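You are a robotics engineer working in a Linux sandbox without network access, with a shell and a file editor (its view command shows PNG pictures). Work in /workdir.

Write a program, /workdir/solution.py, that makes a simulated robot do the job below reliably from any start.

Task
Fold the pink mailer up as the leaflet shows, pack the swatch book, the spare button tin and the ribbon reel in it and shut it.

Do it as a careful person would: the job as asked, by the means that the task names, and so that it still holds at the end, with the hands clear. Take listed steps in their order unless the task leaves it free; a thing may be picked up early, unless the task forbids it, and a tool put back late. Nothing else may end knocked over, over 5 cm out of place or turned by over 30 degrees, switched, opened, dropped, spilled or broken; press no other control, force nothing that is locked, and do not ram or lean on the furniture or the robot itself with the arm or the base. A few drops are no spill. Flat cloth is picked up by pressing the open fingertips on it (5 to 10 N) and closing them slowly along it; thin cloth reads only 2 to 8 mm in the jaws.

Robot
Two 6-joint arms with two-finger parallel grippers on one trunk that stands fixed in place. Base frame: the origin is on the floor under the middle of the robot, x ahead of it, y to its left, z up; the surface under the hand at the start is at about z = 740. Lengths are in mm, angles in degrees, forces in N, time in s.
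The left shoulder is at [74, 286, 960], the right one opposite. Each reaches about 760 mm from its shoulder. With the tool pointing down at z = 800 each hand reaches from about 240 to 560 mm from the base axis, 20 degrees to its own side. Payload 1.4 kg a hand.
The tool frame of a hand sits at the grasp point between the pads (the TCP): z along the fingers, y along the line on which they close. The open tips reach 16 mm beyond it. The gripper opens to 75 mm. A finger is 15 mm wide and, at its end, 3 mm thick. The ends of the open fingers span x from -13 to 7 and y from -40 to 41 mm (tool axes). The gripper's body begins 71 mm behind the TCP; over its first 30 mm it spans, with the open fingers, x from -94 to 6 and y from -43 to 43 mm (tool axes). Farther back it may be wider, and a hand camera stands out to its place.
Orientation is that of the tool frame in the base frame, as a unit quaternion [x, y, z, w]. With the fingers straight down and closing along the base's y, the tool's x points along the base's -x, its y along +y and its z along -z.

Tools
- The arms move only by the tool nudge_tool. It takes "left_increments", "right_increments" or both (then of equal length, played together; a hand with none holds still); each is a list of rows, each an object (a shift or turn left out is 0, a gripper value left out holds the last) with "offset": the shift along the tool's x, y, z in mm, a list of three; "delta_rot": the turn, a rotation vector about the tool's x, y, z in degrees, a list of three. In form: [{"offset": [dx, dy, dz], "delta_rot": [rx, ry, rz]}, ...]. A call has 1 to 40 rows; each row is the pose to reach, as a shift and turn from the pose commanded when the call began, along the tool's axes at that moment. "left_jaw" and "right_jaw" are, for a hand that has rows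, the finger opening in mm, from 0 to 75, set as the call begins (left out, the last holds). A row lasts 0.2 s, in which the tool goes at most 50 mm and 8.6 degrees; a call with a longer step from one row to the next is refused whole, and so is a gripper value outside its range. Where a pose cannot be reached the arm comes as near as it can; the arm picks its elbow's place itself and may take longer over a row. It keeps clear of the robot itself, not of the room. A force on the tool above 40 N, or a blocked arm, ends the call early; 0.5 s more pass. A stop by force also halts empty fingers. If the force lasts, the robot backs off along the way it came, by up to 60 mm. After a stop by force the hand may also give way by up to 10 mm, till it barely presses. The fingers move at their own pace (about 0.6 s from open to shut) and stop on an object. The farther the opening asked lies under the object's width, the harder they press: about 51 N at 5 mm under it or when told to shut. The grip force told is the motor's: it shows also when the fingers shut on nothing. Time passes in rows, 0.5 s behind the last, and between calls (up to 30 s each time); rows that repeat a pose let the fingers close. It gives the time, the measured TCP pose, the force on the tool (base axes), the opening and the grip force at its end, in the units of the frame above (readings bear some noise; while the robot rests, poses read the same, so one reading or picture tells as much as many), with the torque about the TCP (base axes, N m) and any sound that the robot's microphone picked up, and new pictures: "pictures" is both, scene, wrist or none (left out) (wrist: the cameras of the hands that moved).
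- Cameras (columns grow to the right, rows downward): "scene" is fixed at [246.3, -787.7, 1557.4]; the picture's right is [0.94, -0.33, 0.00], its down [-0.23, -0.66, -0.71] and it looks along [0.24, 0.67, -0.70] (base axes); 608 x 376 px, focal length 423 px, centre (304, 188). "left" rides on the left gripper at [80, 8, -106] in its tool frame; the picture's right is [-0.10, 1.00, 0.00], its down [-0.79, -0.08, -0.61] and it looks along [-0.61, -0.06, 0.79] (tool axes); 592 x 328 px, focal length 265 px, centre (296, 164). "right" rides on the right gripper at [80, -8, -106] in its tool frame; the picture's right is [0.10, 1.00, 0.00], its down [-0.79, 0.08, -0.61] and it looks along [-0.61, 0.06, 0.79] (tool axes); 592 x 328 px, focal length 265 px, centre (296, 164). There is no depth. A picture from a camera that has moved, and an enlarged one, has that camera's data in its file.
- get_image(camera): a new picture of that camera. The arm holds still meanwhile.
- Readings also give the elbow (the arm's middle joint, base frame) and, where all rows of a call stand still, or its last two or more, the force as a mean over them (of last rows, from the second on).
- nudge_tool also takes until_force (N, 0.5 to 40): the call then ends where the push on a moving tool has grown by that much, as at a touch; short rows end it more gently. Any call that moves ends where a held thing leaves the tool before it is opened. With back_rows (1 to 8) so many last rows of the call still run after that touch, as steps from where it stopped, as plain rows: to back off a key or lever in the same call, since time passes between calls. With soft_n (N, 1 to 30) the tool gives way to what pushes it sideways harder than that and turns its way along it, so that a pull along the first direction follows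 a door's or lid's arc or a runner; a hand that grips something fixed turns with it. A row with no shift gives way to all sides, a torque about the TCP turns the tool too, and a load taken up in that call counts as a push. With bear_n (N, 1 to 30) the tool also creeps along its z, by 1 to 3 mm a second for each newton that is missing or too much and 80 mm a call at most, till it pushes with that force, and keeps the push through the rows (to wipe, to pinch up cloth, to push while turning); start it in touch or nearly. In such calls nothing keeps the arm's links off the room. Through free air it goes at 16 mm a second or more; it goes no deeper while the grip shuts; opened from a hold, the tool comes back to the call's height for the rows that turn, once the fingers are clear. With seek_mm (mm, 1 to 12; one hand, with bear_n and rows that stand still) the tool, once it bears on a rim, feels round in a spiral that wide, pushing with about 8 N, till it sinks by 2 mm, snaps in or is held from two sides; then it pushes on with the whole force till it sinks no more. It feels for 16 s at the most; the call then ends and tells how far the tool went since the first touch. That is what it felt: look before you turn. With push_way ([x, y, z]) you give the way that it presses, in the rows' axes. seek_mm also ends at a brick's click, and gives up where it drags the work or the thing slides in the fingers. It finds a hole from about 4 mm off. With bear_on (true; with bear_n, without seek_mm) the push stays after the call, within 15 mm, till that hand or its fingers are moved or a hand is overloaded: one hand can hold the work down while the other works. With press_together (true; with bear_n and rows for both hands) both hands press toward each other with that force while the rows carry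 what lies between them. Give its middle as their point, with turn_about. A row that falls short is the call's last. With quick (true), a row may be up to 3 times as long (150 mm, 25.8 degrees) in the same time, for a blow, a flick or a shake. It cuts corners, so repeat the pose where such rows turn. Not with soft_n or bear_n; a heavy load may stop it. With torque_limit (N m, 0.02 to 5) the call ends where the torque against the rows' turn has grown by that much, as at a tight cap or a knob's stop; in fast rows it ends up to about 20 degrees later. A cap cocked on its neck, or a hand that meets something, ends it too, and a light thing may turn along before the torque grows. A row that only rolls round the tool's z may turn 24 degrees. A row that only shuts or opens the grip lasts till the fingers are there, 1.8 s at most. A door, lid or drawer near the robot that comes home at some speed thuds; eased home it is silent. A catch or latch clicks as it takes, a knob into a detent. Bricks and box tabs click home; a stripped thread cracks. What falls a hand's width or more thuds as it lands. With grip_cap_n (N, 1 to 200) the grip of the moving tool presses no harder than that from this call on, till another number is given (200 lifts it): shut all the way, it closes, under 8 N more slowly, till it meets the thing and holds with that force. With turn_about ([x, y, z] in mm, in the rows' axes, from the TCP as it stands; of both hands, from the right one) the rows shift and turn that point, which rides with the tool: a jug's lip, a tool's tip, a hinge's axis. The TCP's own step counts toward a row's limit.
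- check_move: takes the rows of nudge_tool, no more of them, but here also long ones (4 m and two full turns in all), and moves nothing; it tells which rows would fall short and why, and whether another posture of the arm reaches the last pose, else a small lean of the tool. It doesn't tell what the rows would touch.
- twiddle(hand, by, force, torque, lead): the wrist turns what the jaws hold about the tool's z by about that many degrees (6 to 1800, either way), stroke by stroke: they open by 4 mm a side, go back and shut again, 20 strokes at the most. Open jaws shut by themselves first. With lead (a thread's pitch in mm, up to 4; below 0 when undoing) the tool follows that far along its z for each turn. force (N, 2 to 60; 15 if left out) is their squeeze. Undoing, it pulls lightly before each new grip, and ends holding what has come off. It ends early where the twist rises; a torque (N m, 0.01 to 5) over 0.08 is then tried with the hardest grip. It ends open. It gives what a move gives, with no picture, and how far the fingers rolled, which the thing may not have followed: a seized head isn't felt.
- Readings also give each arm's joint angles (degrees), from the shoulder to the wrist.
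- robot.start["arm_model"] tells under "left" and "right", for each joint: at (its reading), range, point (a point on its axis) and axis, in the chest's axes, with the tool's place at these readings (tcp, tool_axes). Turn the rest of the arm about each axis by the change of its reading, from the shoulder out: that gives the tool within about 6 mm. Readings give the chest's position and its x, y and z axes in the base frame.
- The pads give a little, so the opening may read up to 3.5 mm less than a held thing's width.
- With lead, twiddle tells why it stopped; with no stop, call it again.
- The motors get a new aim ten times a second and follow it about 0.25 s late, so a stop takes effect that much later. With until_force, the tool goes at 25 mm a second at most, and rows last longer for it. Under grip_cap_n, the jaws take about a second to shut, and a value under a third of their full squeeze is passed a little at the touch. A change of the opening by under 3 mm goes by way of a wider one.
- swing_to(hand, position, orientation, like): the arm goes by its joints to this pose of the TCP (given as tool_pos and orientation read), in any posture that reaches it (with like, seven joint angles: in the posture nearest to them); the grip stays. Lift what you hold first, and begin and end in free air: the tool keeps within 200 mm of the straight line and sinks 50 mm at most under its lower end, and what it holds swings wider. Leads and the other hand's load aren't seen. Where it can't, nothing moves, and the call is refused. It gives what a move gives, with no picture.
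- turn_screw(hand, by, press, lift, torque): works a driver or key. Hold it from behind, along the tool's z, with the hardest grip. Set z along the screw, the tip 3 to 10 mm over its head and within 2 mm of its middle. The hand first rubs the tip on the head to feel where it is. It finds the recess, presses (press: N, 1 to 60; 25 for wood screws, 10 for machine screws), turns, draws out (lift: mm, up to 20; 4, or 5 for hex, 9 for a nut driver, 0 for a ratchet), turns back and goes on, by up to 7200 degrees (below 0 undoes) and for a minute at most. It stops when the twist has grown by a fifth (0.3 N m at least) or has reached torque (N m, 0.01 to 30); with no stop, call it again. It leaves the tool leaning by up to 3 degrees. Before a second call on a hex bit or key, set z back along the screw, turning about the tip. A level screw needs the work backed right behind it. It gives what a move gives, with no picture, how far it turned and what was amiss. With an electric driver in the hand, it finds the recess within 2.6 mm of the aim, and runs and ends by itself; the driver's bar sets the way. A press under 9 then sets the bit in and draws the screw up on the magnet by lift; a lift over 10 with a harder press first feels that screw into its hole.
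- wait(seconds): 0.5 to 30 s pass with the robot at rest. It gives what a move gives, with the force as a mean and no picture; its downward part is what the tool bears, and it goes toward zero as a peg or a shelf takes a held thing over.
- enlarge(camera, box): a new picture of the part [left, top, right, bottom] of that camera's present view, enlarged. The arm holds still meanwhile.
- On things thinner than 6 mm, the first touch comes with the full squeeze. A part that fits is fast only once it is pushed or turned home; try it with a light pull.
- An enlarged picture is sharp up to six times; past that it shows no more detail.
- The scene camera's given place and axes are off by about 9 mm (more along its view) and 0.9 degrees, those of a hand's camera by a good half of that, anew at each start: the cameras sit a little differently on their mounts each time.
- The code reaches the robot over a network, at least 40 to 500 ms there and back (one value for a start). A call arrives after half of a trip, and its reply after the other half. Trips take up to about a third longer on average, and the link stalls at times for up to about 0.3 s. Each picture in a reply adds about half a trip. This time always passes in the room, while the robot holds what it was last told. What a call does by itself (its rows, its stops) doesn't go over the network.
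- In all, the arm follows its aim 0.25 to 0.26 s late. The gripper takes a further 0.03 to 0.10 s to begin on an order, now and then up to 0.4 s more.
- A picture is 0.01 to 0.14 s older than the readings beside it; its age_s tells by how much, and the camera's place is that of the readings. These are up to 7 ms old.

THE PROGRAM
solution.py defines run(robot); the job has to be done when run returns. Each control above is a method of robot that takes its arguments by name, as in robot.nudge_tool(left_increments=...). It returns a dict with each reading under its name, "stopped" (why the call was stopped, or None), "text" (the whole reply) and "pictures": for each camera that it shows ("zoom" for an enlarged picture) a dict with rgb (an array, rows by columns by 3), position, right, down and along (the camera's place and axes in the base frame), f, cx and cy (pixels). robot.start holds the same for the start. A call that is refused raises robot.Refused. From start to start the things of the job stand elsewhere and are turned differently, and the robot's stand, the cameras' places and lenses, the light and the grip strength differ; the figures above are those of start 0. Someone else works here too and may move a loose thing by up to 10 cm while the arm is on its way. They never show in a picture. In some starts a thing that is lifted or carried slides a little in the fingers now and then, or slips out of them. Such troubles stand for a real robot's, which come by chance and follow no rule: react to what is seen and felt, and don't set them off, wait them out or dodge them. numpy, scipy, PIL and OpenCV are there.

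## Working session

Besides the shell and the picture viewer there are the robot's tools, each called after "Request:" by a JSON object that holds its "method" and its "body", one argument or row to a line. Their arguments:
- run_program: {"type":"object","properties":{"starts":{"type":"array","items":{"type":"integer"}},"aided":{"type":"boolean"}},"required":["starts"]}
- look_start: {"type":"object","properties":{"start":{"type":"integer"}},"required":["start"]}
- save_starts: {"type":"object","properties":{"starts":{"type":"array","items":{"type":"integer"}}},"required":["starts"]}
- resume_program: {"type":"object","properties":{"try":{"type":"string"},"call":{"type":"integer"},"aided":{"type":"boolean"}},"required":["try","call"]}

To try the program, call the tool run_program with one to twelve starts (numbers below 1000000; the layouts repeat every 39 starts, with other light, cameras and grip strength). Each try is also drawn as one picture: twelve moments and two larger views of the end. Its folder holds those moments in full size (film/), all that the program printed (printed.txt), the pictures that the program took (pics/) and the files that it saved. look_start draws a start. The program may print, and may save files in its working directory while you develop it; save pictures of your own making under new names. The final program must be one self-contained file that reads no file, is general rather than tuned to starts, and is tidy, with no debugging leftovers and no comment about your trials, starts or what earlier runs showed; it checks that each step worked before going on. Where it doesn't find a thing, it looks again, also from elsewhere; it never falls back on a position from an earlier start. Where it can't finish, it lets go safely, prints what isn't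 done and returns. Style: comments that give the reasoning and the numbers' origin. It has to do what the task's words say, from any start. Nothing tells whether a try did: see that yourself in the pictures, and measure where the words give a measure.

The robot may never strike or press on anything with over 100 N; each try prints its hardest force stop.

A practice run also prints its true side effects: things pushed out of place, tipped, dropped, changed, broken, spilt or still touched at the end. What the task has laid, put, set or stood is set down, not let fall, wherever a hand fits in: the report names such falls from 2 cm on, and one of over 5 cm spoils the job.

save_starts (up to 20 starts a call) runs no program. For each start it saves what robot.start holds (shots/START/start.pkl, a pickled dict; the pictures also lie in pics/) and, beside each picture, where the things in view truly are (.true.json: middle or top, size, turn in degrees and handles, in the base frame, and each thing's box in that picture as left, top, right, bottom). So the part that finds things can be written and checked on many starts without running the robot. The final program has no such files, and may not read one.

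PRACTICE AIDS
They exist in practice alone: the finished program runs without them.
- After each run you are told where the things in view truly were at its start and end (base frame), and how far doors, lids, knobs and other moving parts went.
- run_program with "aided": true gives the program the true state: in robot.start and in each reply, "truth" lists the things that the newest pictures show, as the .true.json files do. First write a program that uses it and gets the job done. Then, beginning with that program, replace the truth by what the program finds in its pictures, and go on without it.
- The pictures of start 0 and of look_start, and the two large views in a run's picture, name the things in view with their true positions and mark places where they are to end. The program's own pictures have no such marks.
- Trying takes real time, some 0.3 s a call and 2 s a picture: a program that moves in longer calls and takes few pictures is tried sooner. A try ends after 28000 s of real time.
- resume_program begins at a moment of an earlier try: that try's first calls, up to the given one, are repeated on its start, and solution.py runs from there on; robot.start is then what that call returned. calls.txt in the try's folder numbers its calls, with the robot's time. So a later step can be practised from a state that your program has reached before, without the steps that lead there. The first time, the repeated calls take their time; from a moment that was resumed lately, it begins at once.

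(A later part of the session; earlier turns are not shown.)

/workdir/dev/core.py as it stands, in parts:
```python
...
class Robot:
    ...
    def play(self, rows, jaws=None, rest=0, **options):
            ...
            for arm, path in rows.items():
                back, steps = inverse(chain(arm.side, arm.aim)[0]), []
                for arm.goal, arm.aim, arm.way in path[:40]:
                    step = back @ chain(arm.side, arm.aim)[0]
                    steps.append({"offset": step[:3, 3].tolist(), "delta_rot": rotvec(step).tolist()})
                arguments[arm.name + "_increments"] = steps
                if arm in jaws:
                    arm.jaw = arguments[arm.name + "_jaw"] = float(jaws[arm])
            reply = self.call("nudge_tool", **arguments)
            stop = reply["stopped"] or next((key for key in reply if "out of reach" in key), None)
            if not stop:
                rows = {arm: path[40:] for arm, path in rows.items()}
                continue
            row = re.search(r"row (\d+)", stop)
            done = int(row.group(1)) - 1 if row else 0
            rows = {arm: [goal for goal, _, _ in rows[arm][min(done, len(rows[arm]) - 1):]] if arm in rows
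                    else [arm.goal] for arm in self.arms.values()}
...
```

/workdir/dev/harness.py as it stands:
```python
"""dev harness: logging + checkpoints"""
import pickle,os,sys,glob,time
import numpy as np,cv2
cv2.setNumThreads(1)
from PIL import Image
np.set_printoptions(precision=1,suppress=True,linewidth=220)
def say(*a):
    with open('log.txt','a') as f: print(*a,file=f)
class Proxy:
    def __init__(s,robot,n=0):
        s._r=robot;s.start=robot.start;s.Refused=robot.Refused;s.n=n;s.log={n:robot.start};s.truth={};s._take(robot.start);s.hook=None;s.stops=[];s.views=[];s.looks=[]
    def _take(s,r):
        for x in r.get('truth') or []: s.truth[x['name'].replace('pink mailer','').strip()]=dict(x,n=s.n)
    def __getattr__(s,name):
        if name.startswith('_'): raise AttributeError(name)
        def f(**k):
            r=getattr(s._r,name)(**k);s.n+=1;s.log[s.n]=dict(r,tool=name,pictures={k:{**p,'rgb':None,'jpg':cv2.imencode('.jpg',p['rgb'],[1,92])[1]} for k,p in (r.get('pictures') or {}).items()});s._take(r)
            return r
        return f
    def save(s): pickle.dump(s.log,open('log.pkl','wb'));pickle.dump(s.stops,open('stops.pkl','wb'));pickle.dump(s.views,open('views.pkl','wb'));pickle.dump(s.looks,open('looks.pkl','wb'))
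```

```bash
cd /workdir; sed -n 1,330p src/f_ops.py
```

```text
# ---------------------------------------------------------------- handling the card

# The creases are stiff and springy: one that was bent to A degrees comes back to about 0.55 (A - 8), so a panel has
# to go to 170 to stay upright. They also hold more than the light blank weighs, so one hand keeps the mailer down
# while the other folds. The arms give by 5 to 8 mm a newton sideways; each push is therefore stated with its force.
# A "nose" is the shut fingers pushing on a panel's outer face. Yaws and leans are those that keep the gripper's
# body and its camera off the card, the robot's stand and the other hand.

FLIP_Y = np.diag([1., -1, 1, 1])
FLIP_X = np.diag([-1., 1, 1, 1])
BACK_STOP = 83.5                            # once the side walls are locked, the back ears stop the back wall here


class Place:
    """A frame in which hand poses and forces are written. It may be mirrored, for the other side or hand."""

    def __init__(self, frame):
        self.frame = frame
        self.flip = FLIP_Y if np.linalg.det(frame) < 0 else np.eye(4)

    def __call__(self, tip, yaw=0, lean=(0, 0), finger=(0, 0)):
        """As hand_pose, but at yaw 0 the camera is on the -y side."""
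        return self.frame @ hand_pose(tip, yaw + 90, lean, finger) @ self.flip

    def turned(self, tip, axes, finger):
        """The same with the hand's turn from upright given as a matrix."""
        axes = axes @ rot([0, 0, 90]) @ DOWN
        return self.frame @ pose(axes, np.asarray(tip, float) - axes @ [*finger, TIP]) @ self.flip

    def force(self, *force):
        return self.frame[:3, :3] @ np.array(force, float)


def point_on(name, angles, out, along, off):
    """A point `out` from a panel's hinge, at `along` on it, and `off` the card to the inside."""
    panel = PANELS[name]
    flat = panel.pivot + out * np.cross(EZ, panel.axis) + along * np.abs(panel.axis) + off * EZ
    return apply(panel_frames(angles)[name], flat)


def normal_of(name, angles):
    return panel_frames(angles)[name][:3, 2]


class Holder(Watcher):
    """The ways to keep the mailer down, and to check a fold."""

    def side(self, arm):
        """The mailer's frame, mirrored for the left hand so that +x is always the hand's own side."""
        return Place(self.box @ (FLIP_X if arm is self.left else np.eye(4)))

    def hold(self, arm, spot, lean, force):
        """Press the mailer's floor to the table with the shut fingers."""
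        at = Place(self.box)
        self.move(arm, at((*spot, 10), -90, lean), jaw=0)
        arm.anchor, arm.weight = at((*spot, 1.5), -90, lean), force
        self.press(arm)

    def hold_wall(self, arm, y, lean):
        """Press the finished tray down on the top of a side wall, whose three layers are 9 mm wide."""
        at = self.side(arm)
        self.move(arm, at((100, y - 5, 110), 0, (28, lean)), jaw=0)
        self.move(arm, at((90.5, y, 82), 0, (28, lean)))
        arm.anchor, arm.weight = at((90.5, y, HEIGHT + 1.6), 0, (28, lean)), 12
        self.press(arm)

    def press(self, arm):
        self.move(arm, arm.anchor, push=(0, 0, -arm.weight), step=7)

    def let_up(self, arm, height=20):
        """Take the push off before moving on, or the fingers would drag the card along."""
        arm.anchor = None
        self.move(arm, shifted(arm.target, 8 * EZ), step=10)
        self.move(arm, shifted(arm.target, (height - 8) * EZ))

    def pinch(self, arm):
        """Shut the fingers and tell whether there is card between them."""
        self.grip(arm, 0)
        return 1 < arm.opening < 2 * CARD

    def handle(self, arm, up=0):
        """The upright front wall serves as a handle. Both hands fit on it at once if they lean apart."""
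        return self.side(arm)((48, -HALF_Y, 50 + up), 90, (33, 0))

    def beside_handle(self, arm):
        return self.side(arm)((130, -70, 130), 70, (35, 0))

    def take_handle(self, arm):
        for _ in range(3):
            self.move(arm, self.handle(arm, 45), jaw=45)
            self.move(arm, self.handle(arm), step=10)
            if self.pinch(arm):
                arm.anchor, arm.weight, self.angles["front"] = self.handle(arm), 12, 90
                return
            self.grip(arm, 45)
            self.move(arm, self.handle(arm, 45), self.beside_handle(arm))
            self.look(arm, "front")
            self.move(arm, self.beside_handle(arm))
        raise Trouble(f"the {arm.name} hand found no front wall to hold")

    def drop_handle(self, arm):
        self.move(arm, arm.anchor, step=7)
        arm.anchor = None
        self.grip(arm, 45)
        self.move(arm, self.handle(arm, 45), self.beside_handle(arm))

    def swap_hold(self, arm):
        """This hand takes the handle over, and the other one is free to fold."""
        self.move(arm, self.side(arm)((110, -70, 130), 90, (33, 0)))
        self.take_handle(arm)
        self.drop_handle(self.other(arm))
        self.press(arm)
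        self.look(self.other(arm))

    def slide(self, arm, *places):
        """Slide the mailer by its handle through these places (x, y, yaw), and hold it down at the last."""
        for place in places:
            self.box = box_pose(*place)
            self.move(arm, self.handle(arm, 1), step=15, turn=4)
        arm.anchor = self.handle(arm)
        self.press(arm)
        self.look(self.other(arm))

    def attempt(self, fold, arm):
        """A fold may catch on the card. Then the hand backs off, and the other one takes its hold up again."""
        try:
            fold(arm)
        except Stopped:
            self.back_off(arm)
            if self.other(arm).anchor is not None:
                self.press(self.other(arm))

    def insist(self, fold, arm, hinge, usual, needed, far=220):
        """Fold and look until the panel springs back little farther than is usual, or at least stays as needed."""
        for _ in range(3):
            self.attempt(fold, arm)
            self.angles[hinge] = usual
            self.look(arm, hinge, far=far)
            if self.angles[hinge] >= (usual + needed) / 2:
                return
        if self.angles[hinge] < needed:
            raise Trouble(f"the mailer's {hinge} panel does not stay folded")


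# ---------------------------------------------------------------- the leaflet's second picture: back and front wall

class WallFolder(Holder):
    def scoop(self, arm, at):
        """Work the outer finger under a flat flap. `at` has its origin on the edge, x pointing away from the card.

        No fingertip slips under card that lies flat. But an upright pad that is pressed on the cut edge takes the
        edge up by friction; the finger then turns about its corner till it lies under the flap.
        """
        def hand(x, z, axes):
            return at.turned((x, 0, z), axes, (-6.5, -35))

        # The first lift only loosens the tuck flap's crease, which holds the most when it is new.
        upright = rot([0, 6, 0])
        self.move(arm, hand(8, 20, upright), jaw=70)
        self.move(arm, hand(6, -1, upright), step=5, push=at.force(0, 0, -1.5))
        self.move(arm, (hand(-1, -1, upright), at.force(-3, 0, -1)), (hand(-1, 18, upright), at.force(-3, 0, 0.7)),
                  (hand(-1, 1, upright), at.force(-3, 0, 0)), step=3.5)
        corner = rot([0, 5, 0]) @ rot([-1, 0, 0]) @ rot([0, 0, 4])
        self.move(arm, hand(4, 2, upright), (hand(4, -1, corner), at.force(0, 0, -1.5)), step=5)
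        self.move(arm, hand(-1, -1, corner), step=4, push=at.force(-4, 0, -1))
        spun = rot([18, 0, 0]) @ corner
        turned = rot([0, 0, -14]) @ spun
        laid = rot([0, 37, 0]) @ turned
        self.move(arm, *(hand(-1, 14, axes) for axes in (corner, spun, turned, laid)), step=4, turn=4,
                  push=at.force(-4, 0, 0.7))
        self.move(arm, hand(-17, 14, laid), step=5, push=at.force(-1, 0, 0.5))

    def raise_back(self, left):
        """Back wall, lid and tuck flap go up as one: the long lever bends the crease that is farthest away."""
        at, edge = Place(self.box), Place(self.box @ pose(rot([0, 0, 90]), (-20, 305.6, 0)) @ FLIP_Y)
        self.swing(left, edge.turned((8, 0, 80), rot([0, 6, 0]), (-6.5, -35)))
        self.scoop(left, edge)
        self.see((0, 150, 30), 300)

        def arc(angle, out=228):
            return at(point_on("back", {"back": angle}, out, -20, -1.5), -90,
                      (np.interp(angle, [5, 30], [-10, -25]), np.interp(angle, [5, 30], [42, 30])), (0, 35))

        self.move(left, *((arc(angle), 1.2 * at.force(*normal_of("back", {"back": angle})))
                          for angle in range(10, 131, 10)), step=14)
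        self.see((0, 50, 100), 300)
        self.move(left, *(arc(angle) for angle in range(120, 59, -10)), arc(50, 240), arc(48, 290), step=20)

    def crease_back(self, left):
        """The nose slides down from the tuck flap to the back wall itself and presses that well past upright.

        The wall has to stay above 83 degrees: if it leans more, its ears rise and keep the side walls from locking.
        """
        at, right, first = Place(self.box), self.right, min(self.angles["back"] - 5, 60)
        deepest = 152 if self.angles["back"] < 75 else 154

        def nose(angle, out, lean, force=0):
            angles = {"back": angle}
            sideways = np.interp(out, [80, 220, 275], [-12, -30, -40])
            return (at(point_on("back", angles, out, 0, -4), -90, (sideways, lean)),
                    force * at.force(*normal_of("back", angles)))

        self.hold(right, (0, -55), (0, -55), 14)
        self.move(left, nose(first, 275, 38), jaw=0)
        self.move(left, nose(first, 215, 42), nose(70, 205, 42), nose(85, 160, 42, 0.4), nose(95, 110, 38, 1),
                  nose(110, 70, 30, 2), nose(125, 58, 22, 3), nose(137, 54, 15, 3), step=12)
        # From 138 degrees on the ears lie on the side flaps and have to bend too, which takes about 10 N.
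        last = nose(deepest, 56, 12, 10)
        self.move(left, last, step=4)
        self.press_on(left, last[0], 18)
        self.see((0, 0, 60), 300)
        self.move(left, nose(125, 62, 22), nose(100, 70, 35), nose(70, 85, 52), nose(45, 130, 52), step=12)
        # The tuck flap's end comes down on the right wrist and may wedge there, so that hand draws back too.
        self.let_up(right, 12)
        self.move(right, at((0, -95, 20), -90, (0, -55)), step=12)

    def fold_back(self):
        """The right hand holds the floor, lying low enough for the lid to pass over it."""
        left, right = self.left, self.right
        self.swing(right, Place(self.box)((0, -25, 70), -90, (0, -55)))
        self.hold(right, (0, -25), (0, -55), 15)
        self.insist(self.raise_back, left, "back", 57, 25, 300)
        self.let_up(right, 12)
        self.insist(self.crease_back, left, "back", 90, 80, 300)
        if right.anchor is not None:
            self.let_up(right)

    def on_lid(self, angle, out=225):
        return Place(self.box)(point_on("back", {"back": angle}, out, -20, 4), -90, (-30, 5))

    def raise_front(self, right):
        """Drawing the lid back tips the whole blank up by 20 degrees, so that the front wall can be pinched."""
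        left, first = self.left, self.angles.get("front", 0) + 10

        def hand(angle, tilt=0, out=50):
            frame = turn_about(PANELS["back"].pivot, (-tilt, 0, 0))
            tip = point_on("front", {"front": angle}, out, 22 + (50 - out) / 2, 0)
            axes = rot([90 - angle - tilt, 0, 0]) @ rot([0, -25, 0]) @ rot([0, 0, -90])
            return Place(self.box).turned(apply(frame, tip), axes, (0, 0))

        self.move(right, Place(self.box)((15, -150, 60), -90, (0, -50)))
        self.move(left, self.on_lid(68, 285), self.on_lid(103, 285), self.on_lid(103), jaw=0)
        self.move(left, *(self.on_lid(angle) for angle in (92, 82, 72, 63, 55, 49)), step=14)
        self.angles["back"] = 72            # a crease has friction: drawn back, the wall stays this much lower
        self.move(right, hand(first, 20, 95), jaw=75)
        self.move(right, hand(first, 20), step=12)
        held = self.pinch(right)
        self.see((0, 0, 60), 300)
        self.move(left, self.on_lid(63), self.on_lid(73, 285))
        if not held:
            self.move(right, hand(first, 20, 100))
            return
        # The pinch turns the wall while the table holds the floor. On the way the blank is drawn to where the
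        # right hand reaches the next poses best.
        self.move(right, hand(25, 10), hand(45, 1), step=8, turn=4)
        self.box = box_pose(*self.first + [-5, -16, 3])
        self.move(right, hand(60, 1), step=10)
        self.move(right, *(hand(angle) for angle in range(75, 106, 15)), turn=5, push=(0, 0, -3))
        self.see((0, 0, 60), 300)
        self.move(right, *(hand(angle) for angle in (90, 70, 52)))
        self.grip(right, 30)
        self.move(right, hand(52, 0, 100))

    def crease_front(self, right):
        at = Place(self.box)

        def nose(angle, force=0, out=56):
            angles = {"front": angle}
            return (at(point_on("front", angles, out, -30, -4), -90, (0, -50)),
                    force * at.force(*normal_of("front", angles)))

        self.move(right, nose(28, 0, 105), jaw=0)
        self.move(right, nose(28), nose(45), nose(60, 1), nose(80, 2), nose(95, 3), nose(110, 3), nose(125, 3),
                  nose(137, 3), step=8)
        self.move(right, nose(158, 13, 54), step=4)     # the ears hold the wall up at about 148
        self.see((0, -50, 30))
        self.move(right, nose(125), nose(100), nose(70, 0, 70), nose(55, 0, 110), step=12)

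    def fold_front(self):
        left, right = self.left, self.right
        # From the usual distance the camera would see the half raised wall edge on.
        self.insist(self.raise_front, right, "front", 50, 34, 110)
        self.move(right, self.lookout(right, self.box[:3, 3], 300))
        self.move(left, self.on_lid(95, 280), Place(self.box)((-55, 20, 110), -90, (-10, 0)))
        self.hold(left, (-55, 30), (-10, 0), 18)
        self.insist(self.crease_front, right, "front", 85, 70)

    def bring_round(self):
        """Turn the mailer to face the robot, so that each hand has one side of it."""
        self.park(self.right)
        self.let_up(self.left, 90)
        self.take_handle(self.left)
        self.slide(self.left, *self.detour)


# ---------------------------------------------------------------- third to fifth picture: ears and side walls

# The poses are written for the right side ("R"); side() mirrors them for the left hand.

class SideFolder(WallFolder):
    def fold_back_ear(self, arm):
        """Two strokes, since the wrist cannot turn far enough for one: halfway from behind, the rest from the side."""
        at = self.side(arm)

        def nose(angle, force=0, out=34):
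            angles = {"back": 87, "back ear R": angle}
            return (at(point_on("back ear R", angles, out, 76, -4), -22, (46, np.interp(angle, [0, 80], [-15, -25]))),
                    force * at.force(*normal_of("back ear R", angles)))

        def shove(angle, force=0, out=41):
            angles = {"back": np.interp(angle, [60, 175], [80, 58]), "back ear R": angle}   # the wall gives way too
            return (at(point_on("back ear R", angles, out, 84, -5), 90, (46, -22)),
                    force * at.force(*normal_of("back ear R", angles)))

        # Creasing the back wall has bent this ear outward by up to 30 degrees, so the nose starts behind that.
        self.move(arm, at((190, 40, 90), -22, (46, -15)), at((170, 99, 24), -22, (46, -17)), jaw=0)
        self.move(arm, at((132, 99, 20), -22, (46, -17)), at((124, 86, 20), -22, (46, -15)), step=12)
        self.move(arm, nose(0, 1), *(nose(angle, 2.5) for angle in (20, 40, 60, 80, 95)), step=7)
        self.move(arm, nose(70), nose(45), at((175, 40, 50), -22, (46, -20)), at((200, 0, 70), 35, (46, -20)), step=14)
        self.move(arm, at((175, 45, 50), 90, (46, -22)), shove(25, 0, 48), step=14)
        self.move(arm, shove(50), shove(70, 1), *(shove(angle, 2.2) for angle in (90, 110, 130, 150)), shove(175, 2.5),
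                  step=7)
        self.see((90, 0, 30), 150)
        self.move(arm, *(shove(angle) for angle in (150, 120, 90, 60)), at((165, 10, 60), 90, (40, -10)), step=12)

    def fold_front_ear(self, arm):
        """Creasing the front wall has bent this ear outward by up to 40 degrees, so the nose starts behind that."""
        at = self.side(arm)
```

```bash
cd /workdir; sed -n 331,611p src/f_ops.py; cat src/e4_look.py
```

```text
        def nose(angle, force=0, out=38):
            angles = {"front": 90, "front ear R": angle}
            return (at(point_on("front ear R", angles, out, -98.5, -4), 95, (32, 12)),
                    force * at.force(*normal_of("front ear R", angles)))

        self.move(arm, at((175, -60, 70), 95, (32, 12)), at((155, -108, 50), 95, (32, 12)), nose(-50, 0, 45), jaw=0)
        self.move(arm, nose(-25), nose(0, 1), *(nose(angle, 2) for angle in range(20, 161, 20)), step=7)
        self.see((90, 0, 30), 150)
        self.move(arm, *(nose(angle) for angle in (130, 100, 60)), at((160, -30, 90), 95, (32, 12)), step=12)

    def fold_ears(self, arm):
        # The side wall takes an ear along if that stands at 68 degrees or more.
        self.insist(self.fold_back_ear, arm, "back ear " + arm.end, 91, 68)
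        self.insist(self.fold_front_ear, arm, "front ear " + arm.end, 91, 68)

    def draw_lid(self, arm):
        """Push the leaning back wall upright again. Else its ear stands in the way of the inner wall's tabs."""
        at = self.side(arm)

        def hook(angle, x, force=0):
            angles = {"back": angle}
            return (at(point_on("back", angles, 135, x, -4), -60, (50, -5)),
                    force * at.force(*normal_of("back", angles)))

        self.move(arm, at((185, -20, 100), 0, (40, 0)), hook(80, 175), hook(57, 170), hook(57, 125), jaw=0)
        self.move(arm, hook(75, 125), hook(95, 125, 0.5), step=12)
        self.move(arm, hook(78, 125), hook(76, 175), step=8)

    def under_flap(self, arm, outer, top, out, lean, jaw=0, force=0):
        """A fingertip on the side flap's lower face, `out` beyond the outer wall, when its hinges stand so."""
        at, angles = self.side(arm), {"outer R": outer, "top R": top}
        return (at(point_on("top R", angles, out, -22, -2), 0, (lean, -18), (0, jaw / 2 + 2)),
                force * at.force(*normal_of("top R", angles)))

    def start_side(self, arm):
        """The other hand lifts the mailer so that the nose gets under the side flap, which is then bent up a little."""
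        at, other = self.side(arm), self.other(arm)
        self.move(arm, at((230, -20, 80), 0, (50, 0)), at((275, -28, 12), 0, (52, -8)), jaw=0)
        self.move(other, other.anchor, shifted(other.anchor, 32 * EZ), step=8)
        self.move(arm, at((226, -28, 8), 0, (52, -8)), step=10)
        self.move(other, other.anchor, step=8)
        self.press(other)
        self.move(arm, *(self.under_flap(arm, angle, 0, 58, 50, 0, 1.3) for angle in (15, 30, 45, 55)), step=10)
        self.see((90, 0, 30), 200)
        self.move(arm, *(self.under_flap(arm, angle, 0, out, 50) for angle, out in ((35, 58), (20, 62), (15, 105))),
                  step=14)
        self.move(arm, at((270, -35, 130), 0, (45, 0)))

    def roll_side(self, arm):
        """Raise the flap against the ears and push it over their tops, without letting it spring back."""
        at = self.side(arm)

        def nose(*values):
            return self.under_flap(arm, *values)

        self.move(arm, at((270, -35, 130), 0, (45, 0)), nose(12, 0, 105, 50), nose(12, 0, 58, 50), jaw=0)
        self.move(arm, *(nose(angle, 0, 58, 50, 0, 1) for angle in (30, 45, 60)), step=10)
        # The jaws open: one finger goes on pushing the flap, and the other comes down outside the outer wall.
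        self.move(arm, nose(60, 0, 58, 45, 68, 1), jaw=68, step=12)
        self.move(arm, nose(75, 0, 56, 40, 68, 1), nose(90, 5, 54, 35, 68, 1.5), step=10)
        self.move(arm, nose(90, 25, 52, 28, 68, 3), nose(90, 50, 50, 18, 68, 3), step=8)
        self.move(arm, nose(90, 75, 46, 6, 68, 3), nose(90, 95, 45, 0, 68, 3), step=8)
        self.see((90, 0, 30), 200)
        self.move(arm, self.astride(arm, 113, 62, 68, 3), step=6)
        self.finish_side(arm)

    def roll_again(self, arm):
        """A flap that was rolled once stays curled. The fingers get astride it as it leans, and turn up with it."""
        at = self.side(arm)

        def fork(outer, z):
            turn = turn_about(PANELS["outer R"].pivot, (0, 90 - outer, 0))
            return at.frame @ turn @ inverse(at.frame) @ self.astride(arm, 99, z, 68)[0]

        first = min(self.angles["outer " + arm.end], 50) - 8
        self.move(arm, fork(first, 140), jaw=68)
        self.move(arm, fork(first, 62), *((fork(outer, 62), at.force(-1, 0, -1)) for outer in (55, 70, 85)), step=8)
        self.finish_side(arm)

    def finish_side(self, arm):
        if arm.lag < 9:                     # else a finger stands on the wall
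            self.roll_down(arm)
        self.grip(arm, max(24, arm.opening))
        self.move(arm, self.astride(arm, 102, 105, arm.jaw))

    def astride(self, arm, x, z, jaw, down=0, outward=0):
        """The open fingers astride a side wall, the outer one at x."""
        at = self.side(arm)
        return at((x, -22, z), 0, (0, -18), (0, -jaw / 2)), at.force(outward, 0, -down)

    def roll_down(self, arm):
        """The jaws close as they sink, so the inner finger follows the inner wall's arc down to the floor.

        The three layers are 9 mm thick. Squeezed so, the tabs still stand on the floor beside their slots; they
        drop in when the inner finger alone pushes the wall outward and rubs it down.
        """
        self.move(arm, self.astride(arm, 99, 56, 68, 3), step=6)
        for jaw, z in ((56, 43), (46, 31), (37, 24)):
            if arm.lag > 12:                # the flap has caught, and going on would crush it
                return
            self.move(arm, self.astride(arm, 95, z, jaw, 2), jaw=jaw, step=6)
        for z, force in ((19, 3), (16, 4.5), (22, 3), (16, 6)):
            self.move(arm, self.astride(arm, 95, z, 28, 1), jaw=28, step=6)
            for jaw in (18, 9):
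                self.move(arm, self.astride(arm, 95, z, jaw), jaw=jaw, rest=2)
            self.see((90, 0, 30), 200)
            if self.clicks < 2:
                self.move(arm, self.astride(arm, 95, z, 9, 0, force), step=6)
                self.move(arm, self.astride(arm, 99, z, 13, 0, force), self.astride(arm, 99, z - 6, 13, 2 * force, force),
                          jaw=13, step=3, rest=1)
                self.see((90, 0, 30), 200)
                self.move(arm, arm.pose, step=6)
            if self.clicks >= 2:
                return

    def side_stands(self, arm):
        """A click between two calls goes unheard. But only its tabs keep a wall upright once it is let go."""
        outer, top, inner = (f"{name} {arm.end}" for name in ("outer", "top", "inner"))
        self.locked.add(arm.end)
        self.angles.update({outer: 90, top: 81, inner: 99, "back ear " + arm.end: 90, "front ear " + arm.end: 90})
        self.look(arm, *[outer] * (self.clicks < 2))
        if self.angles[outer] >= 80:
            self.angles[outer] = 90
            return True
        self.locked.remove(arm.end)
        self.angles.update({outer: 47, top: 42, inner: 60})
        self.look(arm, outer, top, inner)
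        return False

    def fold_side(self, arm):
        self.insist(self.start_side, arm, "outer " + arm.end, 20, 12)
        if not self.locked:                 # the first locked wall keeps the back wall upright from then on
            self.insist(self.draw_lid, arm, "back", 87, 78)
        self.ckpt("drawn" + arm.end)
        for _ in range(3):
            self.clicks = 0
            self.attempt(self.roll_again if self.angles.get("inner " + arm.end, 0) > 35 else self.roll_side, arm)
            if self.side_stands(arm):
                return
        raise Trouble(f"the tabs of the {arm.name} wall did not lock")

    def fold_sides(self):
        left, right = self.left, self.right
        self.fold_ears(right)
        self.swap_hold(right)
        self.ckpt("swap1")
        self.fold_ears(left)
        self.fold_side(left)
        self.swap_hold(left)
        self.ckpt("swap2")
        self.fold_side(right)
        self.drop_handle(left)
        self.look(left)
        for arm in (left, right):
            self.park(arm)


# ---------------------------------------------------------------- sixth and seventh picture: the lid

class LidFolder(SideFolder):
    def fold_wing(self, arm):
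        """The wing is pressed flat to the lid, so that it stays square and finds its way in between the side walls."""
        at = self.side(arm)

        def nose(angle, force=0, out=54):
            angles = {"back": BACK_STOP, "lid": np.interp(angle, [0, 20, 60, 100], [0, 10, 4, 0]), "wing R": angle}
            lean = np.interp(angle, [0, 70, 172], [55, 52, 36]), np.interp(angle, [0, 70, 172], [0, -22, -48])
            return (at(point_on("wing R", angles, out, 190, -4), 45, lean),
                    force * at.force(*normal_of("wing R", angles)))

        self.move(arm, at((185, 20, 135), 45, (55, 0)), at((175, 90, 132), 45, (55, 0)), nose(-15), jaw=0)
        self.move(arm, nose(0, 1), nose(20, 3), nose(40, 3), step=7)
        self.move(arm, *(nose(angle, 2) for angle in range(60, 161, 20)), nose(175, 2.5), step=8)
        self.see((60, 50, 100), 200)
        self.move(arm, *(nose(angle) for angle in (150, 120, 90, 65)), at((160, 0, 140), 45, (52, -22)), step=12)

    def fold_tuck(self, arm):
        """The tuck flap is pinched and turned only to about 100 degrees: its spring is what will hold the lid shut."""
        at = self.side(arm)

        def hand(angle, out=30, force=0):
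            angles = {"back": BACK_STOP, "tuck": angle}
            axes = rot([angle + BACK_STOP - 90, 0, 0]) @ rot([0, 35, 0]) @ rot([0, 0, 90])
            return (at.turned(point_on("tuck", angles, out, 25 + (out - 30) * 0.7, 0), axes, (0, 0)),
                    at.force(0, force, 0))

        angle, beside = self.angles.get("tuck", 0), at((170, 30, 245), 90, (40, 0))
        self.move(arm, beside, hand(angle, 78), jaw=45)
        self.move(arm, hand(angle), step=10)
        if self.pinch(arm):
            self.move(arm, *(hand(turn, 30, 2 if turn < 50 else 1.3) for turn in (20, 40, 60, 80, 96) if turn > angle),
                      turn=4)
            self.see((0, 50, 150), 200)
            angle = 50
            self.move(arm, hand(75), hand(angle))
        self.grip(arm, 30)
        self.move(arm, hand(angle, 90), beside)

    def fold_flaps(self):
        left, right = self.left, self.right
        self.move(left, self.beside_handle(left))
        self.take_handle(left)
        self.press(left)
        self.look(right)
        self.insist(self.fold_wing, right, "wing R", 93, 81)
        self.swap_hold(right)
        self.insist(self.fold_wing, left, "wing L", 93, 81)
        self.slide(right, self.shutting)
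        self.ckpt("wings")
        self.insist(self.fold_tuck, left, "tuck", 48, 30)
        self.drop_handle(right)
        self.look(left)

    def lid_rise(self):
        """By how many degrees the lid stands above level."""
        return 180 - self.angles["back"] - self.angles.get("lid", 0)

    def lower_lid(self, arm):
        """The open fingers straddle the tuck flap's crease: one lowers the lid, the other keeps the flap bent in.

        The flap's end clears the front wall only if it is bent by 107 degrees or more when the lid passes 35.
        """
        at = self.side(arm)
        self.hold_wall(self.other(arm), -5, -15)

        def fork(rise, up=0, along=0, across=0, lean=None):
            back = np.interp(rise, [75, 180 - BACK_STOP], [91, BACK_STOP])
            angles = {"back": back, "lid": 180 - back - rise}
            axes = rot([82 - rise if lean is None else lean, 0, 0]) @ rot([0, 20, 0])
            tip = point_on("lid", angles, 85, 0, -1.4) + up * axes[:, 2]
            return (at.turned(tip, axes @ rot([0, 0, 90]), (0, -22)),
                    at.force(*panel_frames(angles)["lid"][:3, :3] @ [0, -along, across]))

        first = min(self.lid_rise(), 180 - BACK_STOP)
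        self.move(arm, at((150, 60, 270), 90, (30, 0)), fork(first, 95), jaw=44)
        self.move(arm, fork(first, 75))
        self.move(arm, fork(first, 45), fork(first - 4.5, 15, 2.5), fork(first - 11.5, 0, 3.3), step=7)
        self.see((0, 0, 120), 200)
        self.move(arm, *(fork(rise, 0, 3, 2.5) for rise in (75, 65) if rise < first - 11.5),
                  *(fork(rise, 0, 2.5, 1.5) for rise in (55, 45, 38) if rise < first - 11.5), turn=3)
        self.see((0, 0, 120), 200)
        self.move(arm, *(fork(rise, 0, 2.5, 1.5) for rise in (32, 27)), turn=2)
        # The flap is in. The hand rights itself, so that its outer finger stays above the front wall.
        self.move(arm, fork(23, 0, 1, 2, 42), fork(17, 0, 0, 2.5, 28), fork(8, 0, 0, 3, 20), step=5, turn=3)
        self.see((0, 0, 120), 200)
        self.move(arm, fork(11, 0, 0, 0, 20), fork(11, 50, 0, 0, 20), step=10)

    def press_lid(self, arm):
        """Press the lid home. The tuck flap has pushed the front wall out a little; the other hand sets that upright."""
        at, other = self.side(arm), self.other(arm)

        def nose(y, z=60):
            return self.side(other)((55, y, z), 80, (33, -18))

        self.move(arm, at((55, -30, 140), 90, (30, 0)), jaw=0)
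        self.move(arm, at((40, -35, 95), 90, (30, 0)), step=10)
        arm.anchor, arm.weight = at((40, -35, HEIGHT), 90, (30, 0)), 12
        self.press(arm)
        self.see((0, 0, 120), 200)
        self.move(other, self.beside_handle(other), nose(-95, 100), nose(-85), jaw=0)
        self.move(other, nose(-HALF_Y - 4), step=5, push=at.force(0, 3, 0), rest=1)
        self.see((0, 0, 120), 200)
        self.move(other, nose(-80), step=8)
        self.move(other, nose(-95, 100), self.beside_handle(other))

    def shut(self):
        left, right = self.left, self.right
        for _ in range(5):
            pressing = self.lid_rise() < 32             # the tuck flap is inside the front wall
            self.attempt(self.press_lid if pressing else self.lower_lid, left)
            self.angles.update(back=91, lid=91 if pressing else 80, tuck=88 if pressing else 96)
            for arm in (left, right):
                if arm.anchor is not None:
                    self.let_up(arm, 70)
            self.park(right)
            self.look(left, "lid")
            if pressing and self.lid_rise() < 6:        # the pictures tell a shut lid's angle to about 4 degrees
                self.park(left)
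                return
        raise Trouble("the lid does not stay shut")


# ---------------------------------------------------------------- looking at the mailer while it is folded

def rim_at(box, angles):
    frames = placed_panels(box, angles)[RIM_PANEL - 1]
    return np.einsum("nij,nj->ni", frames[:, :3, :3], RIM) + frames[:, :3, 3]


def scan_hinge(views, fit, angles, hinge):
    """The angle at which most of the outline of what the hinge carries falls on a step in light or colour."""
    turns = np.arange(-45 if "ear" in hinge else -15, min(angles.get(hinge, 0) + 25, 110), 1.5)
    scores, index = 0, CARRIED[hinge]
    normals = placed_panels(fit.box, angles)[:, :3, 2]
    index = np.flatnonzero(index & ((RIM_NEXT == 0) | ((normals[RIM_PANEL - 1] * normals[RIM_NEXT - 1]).sum(1) < 0.7)))
    for view, camera in zip(views, fit.cameras):
        view = copy.copy(view)
        view.camera, eye, rgb = camera, camera[:3, 3], cv2.GaussianBlur(view.rgb, (0, 0), 0.8)
        shades = np.dstack([np.log(rgb[..., 1] + 10) / 0.15, pinkness(rgb) / 0.05, rgb[..., 0] * view.open])
        score = []
        for turn in turns:
            frames = placed_panels(fit.box, {**angles, hinge: turn})
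            points, across, pixel, _ = rim_seen(view, frames, index)
            line = view.sample(shades, points[:, None] + (pixel * across)[:, None] * np.arange(-4, 4.1)[:, None])
            shows = (card_depth(frames, eye, points) > 0.998) & (line[:, :2, 2].min(1) > 70)
            facing = np.abs((frames[RIM_PANEL[index] - 1, :3, 2] * unit(points - eye)).sum(1))
            shows = shows * np.minimum(facing / 0.35, 1)
            step = np.abs(line[:, 5:-1, :2] - line[:, 2:-4, :2]).max((1, 2))
            score.append((shows * (np.minimum(step, 1) * (line[:, 0, 1] > 0.8) - 0.55)).sum())
        scores = scores + np.array(score)
    return turns[scores.argmax()]


class Watcher(Looker):
    def lookout(self, arm, target, far):
        """A pose on the hand's own side of the mailer from which the camera sees this point."""
        spot = np.array([320, arm.side * min(arm.side * self.box[1, 3] + far, arm.wall - 190), TABLE + 230])
        x, y, z = target - spot
        # The fingers hide much of what lies more than 33 degrees off their line; the picture begins at 6 degrees.
        lean = math.degrees(math.atan2(math.hypot(x, y), -z)) - 18
        hands = [hand_pose(spot, np.clip(math.degrees(math.atan2(y, x)), -most, most), -lean * unit([x, y]) - [back, 0])
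                 for most in (64, 48, 32) for back in (0, 7, 14, 21)]
        return max(hands, key=lambda hand: min(arm.room(hand), 12))

    def look_at(self, arm, hinges, far):
        """A picture of the mailer and an enlarged one of these panels."""
        moving = np.any([CARRIED[name] for name in hinges] or [RIM_PANEL == 1], axis=0)
        target = (rim_at(self.box, self.angles)[moving].mean(0) + self.box[:3, 3] + 30 * EZ) / 2
        self.move(arm, self.lookout(arm, target, far), step=32, turn=7, jaw=75, rest=2)
        view = self.picture(arm)
        size = np.array(view.rgb.shape[1::-1])
        corner = np.clip(view.project(target) - size / 4, 0, size / 2)
        reply = self.call("enlarge", camera=arm.name, box=np.r_[corner, corner + size / 2].astype(int).tolist())
        return view, View(reply["pictures"]["zoom"], arm)

    def slack(self, name):
        """By how many degrees a hinge may have strayed since it was last seen."""
        if name[-1] in self.locked and "wing" not in name:
            return 0.2
        return 8 if name in self.angles or "ear" in name else 2

    def read_mailer(self, views, hinges, box):
        """Fit the mailer's place, try the back wall and these hinges at all angles, and fit again."""
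        loose = {"box": (8, 2.5), "camera": (0.15, 0.7), **{name: self.slack(name) for name in HINGES}}
        angles = dict(self.angles)
        for reaches in ((16, 10, 6, 4), (8, 5, 3)):
            fit = Fit(views, box, angles, loose, reaches)
            box = fit.box
            for name in ["back"] * ("back" not in hinges and not self.locked) + list(hinges):
                angles[name] = scan_hinge(views, fit, angles, name)
        return Fit(views, box, angles, {**loose, **{name: 2 for name in hinges}}, (4, 3, 3))

    def look(self, arm, *hinges, far=220):
        """Learn anew where the mailer lies and how these hinges stand."""
        for farther in (0, -50, 50):
            views = self.look_at(arm, hinges, far + farther)
            fit = self.read_mailer(views, hinges, self.box)
            if fit.share < 0.55:            # it may have been pushed farther than the search for its edges reaches
                fit = max((self.read_mailer(views, hinges, self.box @ pose(rot([0, 0, yaw]), (x, y, 0)))
                           for x in (0, -30, 30) for y in (0, -30, 30) for yaw in (0, -12, 12)),
                          key=lambda fit: fit.met.sum() * fit.share)
            if fit.met.sum() > 200 and fit.share > 0.45:
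                self.box = fit.box
                self.angles.update({name: fit.angles[name] for name in ("back", *hinges)})
                return fit  # DEV
                return
        raise Trouble("the mailer cannot be made out in the pictures")
```

```bash
cd /workdir; cat > dev/m2.py <<'E'
import sys,cv2,numpy as np
d,cols,sc=sys.argv[1],int(sys.argv[2]),float(sys.argv[3]);ims=[]
for n in sys.argv[4:]:
    im=cv2.imread(f'/workdir/runs/{d}/pics/{n}.png');im=cv2.resize(im,(int(592*sc),int(328*sc)),interpolation=cv2.INTER_AREA);cv2.putText(im,n,(3,12),0,.45,(0,255,255));ims.append(im)
ims+=[ims[0]*0]*(-len(ims)%cols)
cv2.imwrite('/workdir/dev/'+d[-3:]+'.png',np.vstack([np.hstack(ims[i:i+cols]) for i in range(0,len(ims),cols)]))
E
python3 dev/m2.py 082_start201 2 1 208_left 209_right 216_left 217_right; python3 dev/m2.py 082_start197 3 0.85 516_zoom 528_zoom 539_zoom 545_zoom 564_zoom 579_zoom 593_zoom 608_zoom 622_zoom; tail -95 runs/082_start197/calls.txt | tr '\n' ';' | sed 's/nudge_tool/n/g'; cat dev/exp.py
```

```text
479 1010.1 s n;480 1015.4 s n;481 1017.8 s n;482 1019.4 s n;483 1022.1 s n;484 1023.7 s n;485 1023.8 s get_image;486 1023.8 s enlarge;487 1025.9 s n;488 1027.4 s n;489 1029.2 s n;490 1030.8 s n;491 1030.8 s get_image;492 1030.9 s enlarge;493 1034.1 s n;494 1035.0 s n;495 1037.0 s n;496 1039.4 s n;497 1040.1 s n;498 1044.6 s n;499 1049.0 s n;500 1050.8 s n;501 1051.9 s n;502 1052.7 s swing_to;503 1053.5 s swing_to;504 1057.0 s n;505 1059.0 s n;506 1060.5 s n;507 1061.7 s n;508 1064.3 s n;509 1067.0 s n;510 1067.1 s get_image;511 1067.2 s enlarge;512 1071.0 s n;513 1071.9 s n;514 1074.0 s n;515 1077.3 s n;516 1078.1 s swing_to;517 1078.9 s swing_to;518 1080.1 s n;519 1082.0 s n;520 1083.6 s n;521 1085.0 s n;522 1087.6 s n;523 1090.6 s n;524 1090.6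 s get_image;525 1090.7 s enlarge;526 1094.3 s n;527 1095.2 s n;528 1097.2 s n;529 1100.2 s n;530 1101.0 s swing_to;531 1101.8 s swing_to;532 1102.9 s n;533 1104.9 s n;534 1106.5 s n;535 1107.6 s n;536 1110.2 s n;537 1113.0 s n;538 1113.0 s get_image;539 1113.1 s enlarge;540 1116.9 s n;541 1117.9 s n;542 1119.8 s n;543 1122.8 s n;544 1123.6 s swing_to;545 1124.4 s swing_to;546 1125.5 s n;547 1127.5 s n;548 1129.1 s n;549 1130.2 s n;550 1132.8 s n;551 1135.6 s n;552 1135.7 s get_image;553 1135.7 s enlarge;554 1139.5 s n;555 1140.4 s n;556 1142.4 s n;557 1145.4 s n;558 1146.1 s swing_to;559 1146.9 s swing_to;560 1148.3 s n;561 1150.3 s n;562 1151.9 s n;563 1153.0 s n;564 1155.6 s n;565 1158.4 s n;566 1158.4 s get_image;567 1158.5 s enlarge;568 1160.1 s n;569 1161.2 s n;570 1162.0 s n;571 1162.8 s n;572 1163.9 s n;573 1164.7 s n;from core import *
import core,harness,pickle,os
from harness import say
def _gs(v): return {**v.__dict__,'classes':None,'rgb':v.rgb.astype('u1'),'open':v.open.astype('u1')}
def _ss(v,d): v.classes=None;v.__dict__.update(d);v.rgb=v.rgb.astype('f4');v.open=v.open.astype('f4')
View.__getstate__=_gs;View.__setstate__=_ss
Top=[c for c in vars(core).values() if isinstance(c,type) and issubclass(c,Robot)][-1]
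class DB(Top):
    """dev robot: logs every move"""
    def play(s,rows,jaws=None,rest=0,**o):
        try: return Robot.play(s,rows,jaws,rest,**o)
        finally:
            r=s.robot.log[s.robot.n]
            for a in set(rows)|set(jaws or {}):
                s.robot.stops.append((s.robot.n,a.side,a.goal.copy(),a.aim.copy(),a.q.copy(),a.way.copy(),a.push.copy(),a.opening))
                Mi=inverse(s.box) if getattr(s,"box",None) is not None else np.eye(4)
                f=lambda v,n=0:','.join(f'{x:.{n}f}' for x in v)
                say(f"[{s.robot.n}] {a.name[0]} {f(apply(Mi,a.tip))} off {f(Mi[:3,:3]@(a.tip-apply(a.target,[0,0,TIP])))} F {f(Mi[:3,:3]@a.force(),1)} o{a.opening:.0f}",(r['stopped'] or '')[:60],*[v for k,v in r.items() if k=='heard'])
    def W(s,tip,yaw=0,lean=(0,0),finger=(0,0)):
        """hand pose in the mailer frame (yaw 0: camera to the front)"""
        return s.M@hand_pose(tip,yaw+90,lean,finger)
    def F(s,*f): return s.M[:3,:3]@np.array(f,float)
    def see(s,p=(0,0,30),w=230,*cams):
        c=s.scene;d=apply(s.box,p)-c['position'];z=d@c['along']
        u=c['cx']+c['f']*(d@c['right'])/z;v=c['cy']+c['f']*(d@c['down'])/z;k=w*c['f']/z
        s.call('enlarge',camera='scene',box=[int(x) for x in(max(0,u-k),max(0,v-k*.62),min(608,u+k),min(376,v+k*.62))]);n0=s.robot.n
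        for cam in cams: s.call('get_image',camera=cam)
        T=s.robot.truth
        m=T['']
        A={k.replace('right ','R').replace('left ','L').replace(' wall','').replace('wall ','').replace(' ear','E').replace('lid ','').replace(' flap',''):round(v['now']) for k,v in T.items() if 'now' in v and v['n']>=n0};old=getattr(s,'oldA',{});s.oldA={**old,**A}
        say(f'   SEE {n0}: box',*[int(x) for x in m['centre']],m['yaw'],m['tilt'],*[f'{k}={v}' for k,v in A.items() if abs(v-old.get(k,0))>0])
    def zoom(s,arm,p,w=50):
        u=apply(inverse(camera_mount(arm.side,arm.errors)),p);u=u[:2]/u[2]*264.8+[296,164]
        return s.call('enlarge',camera=arm.name,box=[int(u[0]-w),int(u[1]-w*.55),int(u[0]+w),int(u[1]+w*.55)])
    def peek(s,arm,p,w=60):
        s.zoom(arm,apply(inverse(arm.pose),apply(s.box,p)),w)
    def trueA(s):
        import re
        A={}
        for k,v in s.robot.truth.items():
            if 'now' in v:
                e={'right':' R','left ':' L'}.get(k[:5],'');k=re.sub('right |left | wall$| flap|wall ','',k).replace('lid wing','wing');A[k+e]=(v['now'],v['n'])
        return A
    def look(s,arm,*h,far=220):
        n0=s.robot.n;prior=s.box,dict(s.angles);F=None
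        try: F=Top.look(s,arm,*h,far=far)
        finally:
            b=s.box;s.see((0,20,40),260);A=s.trueA();T=s.trueM();s.box=b
            s.robot.looks.append(dict(n=n0,arm=arm.name,hinges=h,views=pickle.dumps(s._V),prior=prior,box=T,angles=A,locked=set(s.locked),other=s.other(arm).pose,tilt=s.robot.truth['']['tilt']));del s._V
            say('   LOOK',arm.name,place_of(T),'prior off',apply(inverse(T),prior[0][:3,3])[:2],'err',apply(inverse(T),b[:3,3])[:2],rotvec(inverse(T)@b)[2].round(1),F and f'met {F.met.sum()} {F.share:.2f}',{k:(round(s.angles[k]),round(A[k][0]) if A[k][1]>n0 else None) for k in h})
    def look_at(s,*a):
        s._V=Top.look_at(s,*a);return s._V
    def calibrate(s):
        v=Top.calibrate(s);s.gauge();say('misfit',len(s.misfit),np.sqrt((s.misfit**2).mean()).round(2));return v
    def work(s,after=None,until=None):
        names='start A back front C tray packed flaps shut'.split();st=list(zip(names,[f for _,f in s.steps()]))
        for n,f in st[names.index(after)+1 if after else 0:]:
            f();s.ckpt(n);s.done=n
            if n==until: break
    def trueM(s):
        T=s.robot.truth;n=T['']['n']
        LOC={'right outer wall':(93.2,0),'left outer wall':(-93.2,0),'front wall':(0,-56.5),'back wall':(0,56.5)}
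        a=[0j];b=[complex(*T['']['centre'][:2])];ys=[]
        for k,v in LOC.items():
            if k in T and T[k]['n']==n: a.append(complex(*v));b.append(complex(*T[k]['pivot'][:2]))
        a=np.array(a);b=np.array(b);r=np.vdot(a-a.mean(),b-b.mean())+1e4*np.exp(1j*np.radians(T['']['yaw']));r/=abs(r);c=b.mean()-r*a.mean()
        s.M=getattr(s,'G',np.eye(4))@box_pose(c.real,c.imag,np.degrees(np.angle(r)));s.box=s.M;return s.M
    def gauge(s):
        est=s.box;s.G=np.eye(4);s.G=est@inverse(s.trueM());s.box=est
        say('gauge',s.box[:2,3]-s.M[:2,3],rotvec(s.G)[2].round(2))
    def cmp(s,tag=''):
        b=s.box;T=s.trueM();s.box=b;say(f'   {tag} box',place_of(b),'err',apply(inverse(T),b[:3,3])[:2],rotvec(inverse(T)@b)[2].round(1))
    def find_flat(s):
        Top.find_flat(s);s.cmp()
    def picture(s,arm):
        v=Top.picture(s,arm);s.robot.views.append((s.robot.n,v.arm.name,v.q,v.way,v.arm.opening,s.box,dict(s.angles)));return v
    def take(s,t,l):
        say('   take',t.name,place_of(t.place));Top.take(s,t,l);g=t.grasp;v=s.robot.truth[t.name]
        say('   took',place_of(t.place),'true',place_of(s.G@lying(*v['centre'][:2],v['yaw'])),'lean',round(np.degrees(np.arccos(-g[2,2]))));return g
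    def find_again(s,t): say('   AGAIN',t.name);Top.find_again(s,t)
    def ckpt(s,name):
        r=s.robot;s.robot=None;pickle.dump((r.n,s,r.truth),open(f'ck_{name}.pkl','wb'));s.robot=r;open(f't_{name}','w').write(str([v['time_s'] for v in r.log.values() if 'time_s' in v][-1]));say('CKPT',name,r.n)
def load(run,name,start='*'):
    import glob
    return pickle.load(open(sorted(glob.glob(f'/workdir/runs/{run:03d}_start{start}/ck_{name}.pkl'))[-1],'rb'))
def begin(robot,ck=None):
    if ck is None:
        B=DB(harness.Proxy(robot));B.box=None;B.scene={k:v for k,v in robot.start['pictures']['scene'].items() if k!='rgb'};return B
    import glob
    n,B,tr=pickle.load(open(sorted(glob.glob(f'/workdir/runs/{ck[0]:03d}_start{ck[2] if len(ck)>2 else "*"}/ck_{ck[1]}.pkl'))[-1],'rb'));B.robot=harness.Proxy(robot,n);B.robot.truth=tr;B.left=B.arms['left'];B.right=B.arms['right']
    B.angles=getattr(B,'angles',{});B.locked=getattr(B,'locked',{e for e in 'RL' if B.angles.get('top '+e,0)>70})
    for a in B.arms.values(): a.load=None;a.gains=getattr(a,'gains',np.ones(3))
    B.clicks=0;B.shutting=getattr(B,'shutting',(360,-40,-50))
    for t in getattr(B,'things',[]): t.table=B.table
    return B

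def main(go,ck):
    def run(robot):
        nonlocal ck
        if isinstance(ck,list):
            import glob
            q=robot.start['left_tool_pos'],robot.start['time_s']
            ck=min((abs(float(open(f'{d}/t_{n}').read())+.4-q[1]),(r,n,d.split('start')[-1])) for r,n in ck for d in glob.glob(f'/workdir/runs/{r:03d}_*') if os.path.exists(f'{d}/t_{n}'))[1];say('resumed',ck)
        B=begin(robot,ck);B.box=getattr(B,"box",getattr(B,"M",None))
        try: go(B)
        except Trouble as e: say('TROUBLE',e);print('TROUBLE',e);B.box is None or B.see((0,20,40),300,'left','right');B.let_go()
        finally: print('reached',getattr(B,'done',None));B.robot.save()
    return run
```

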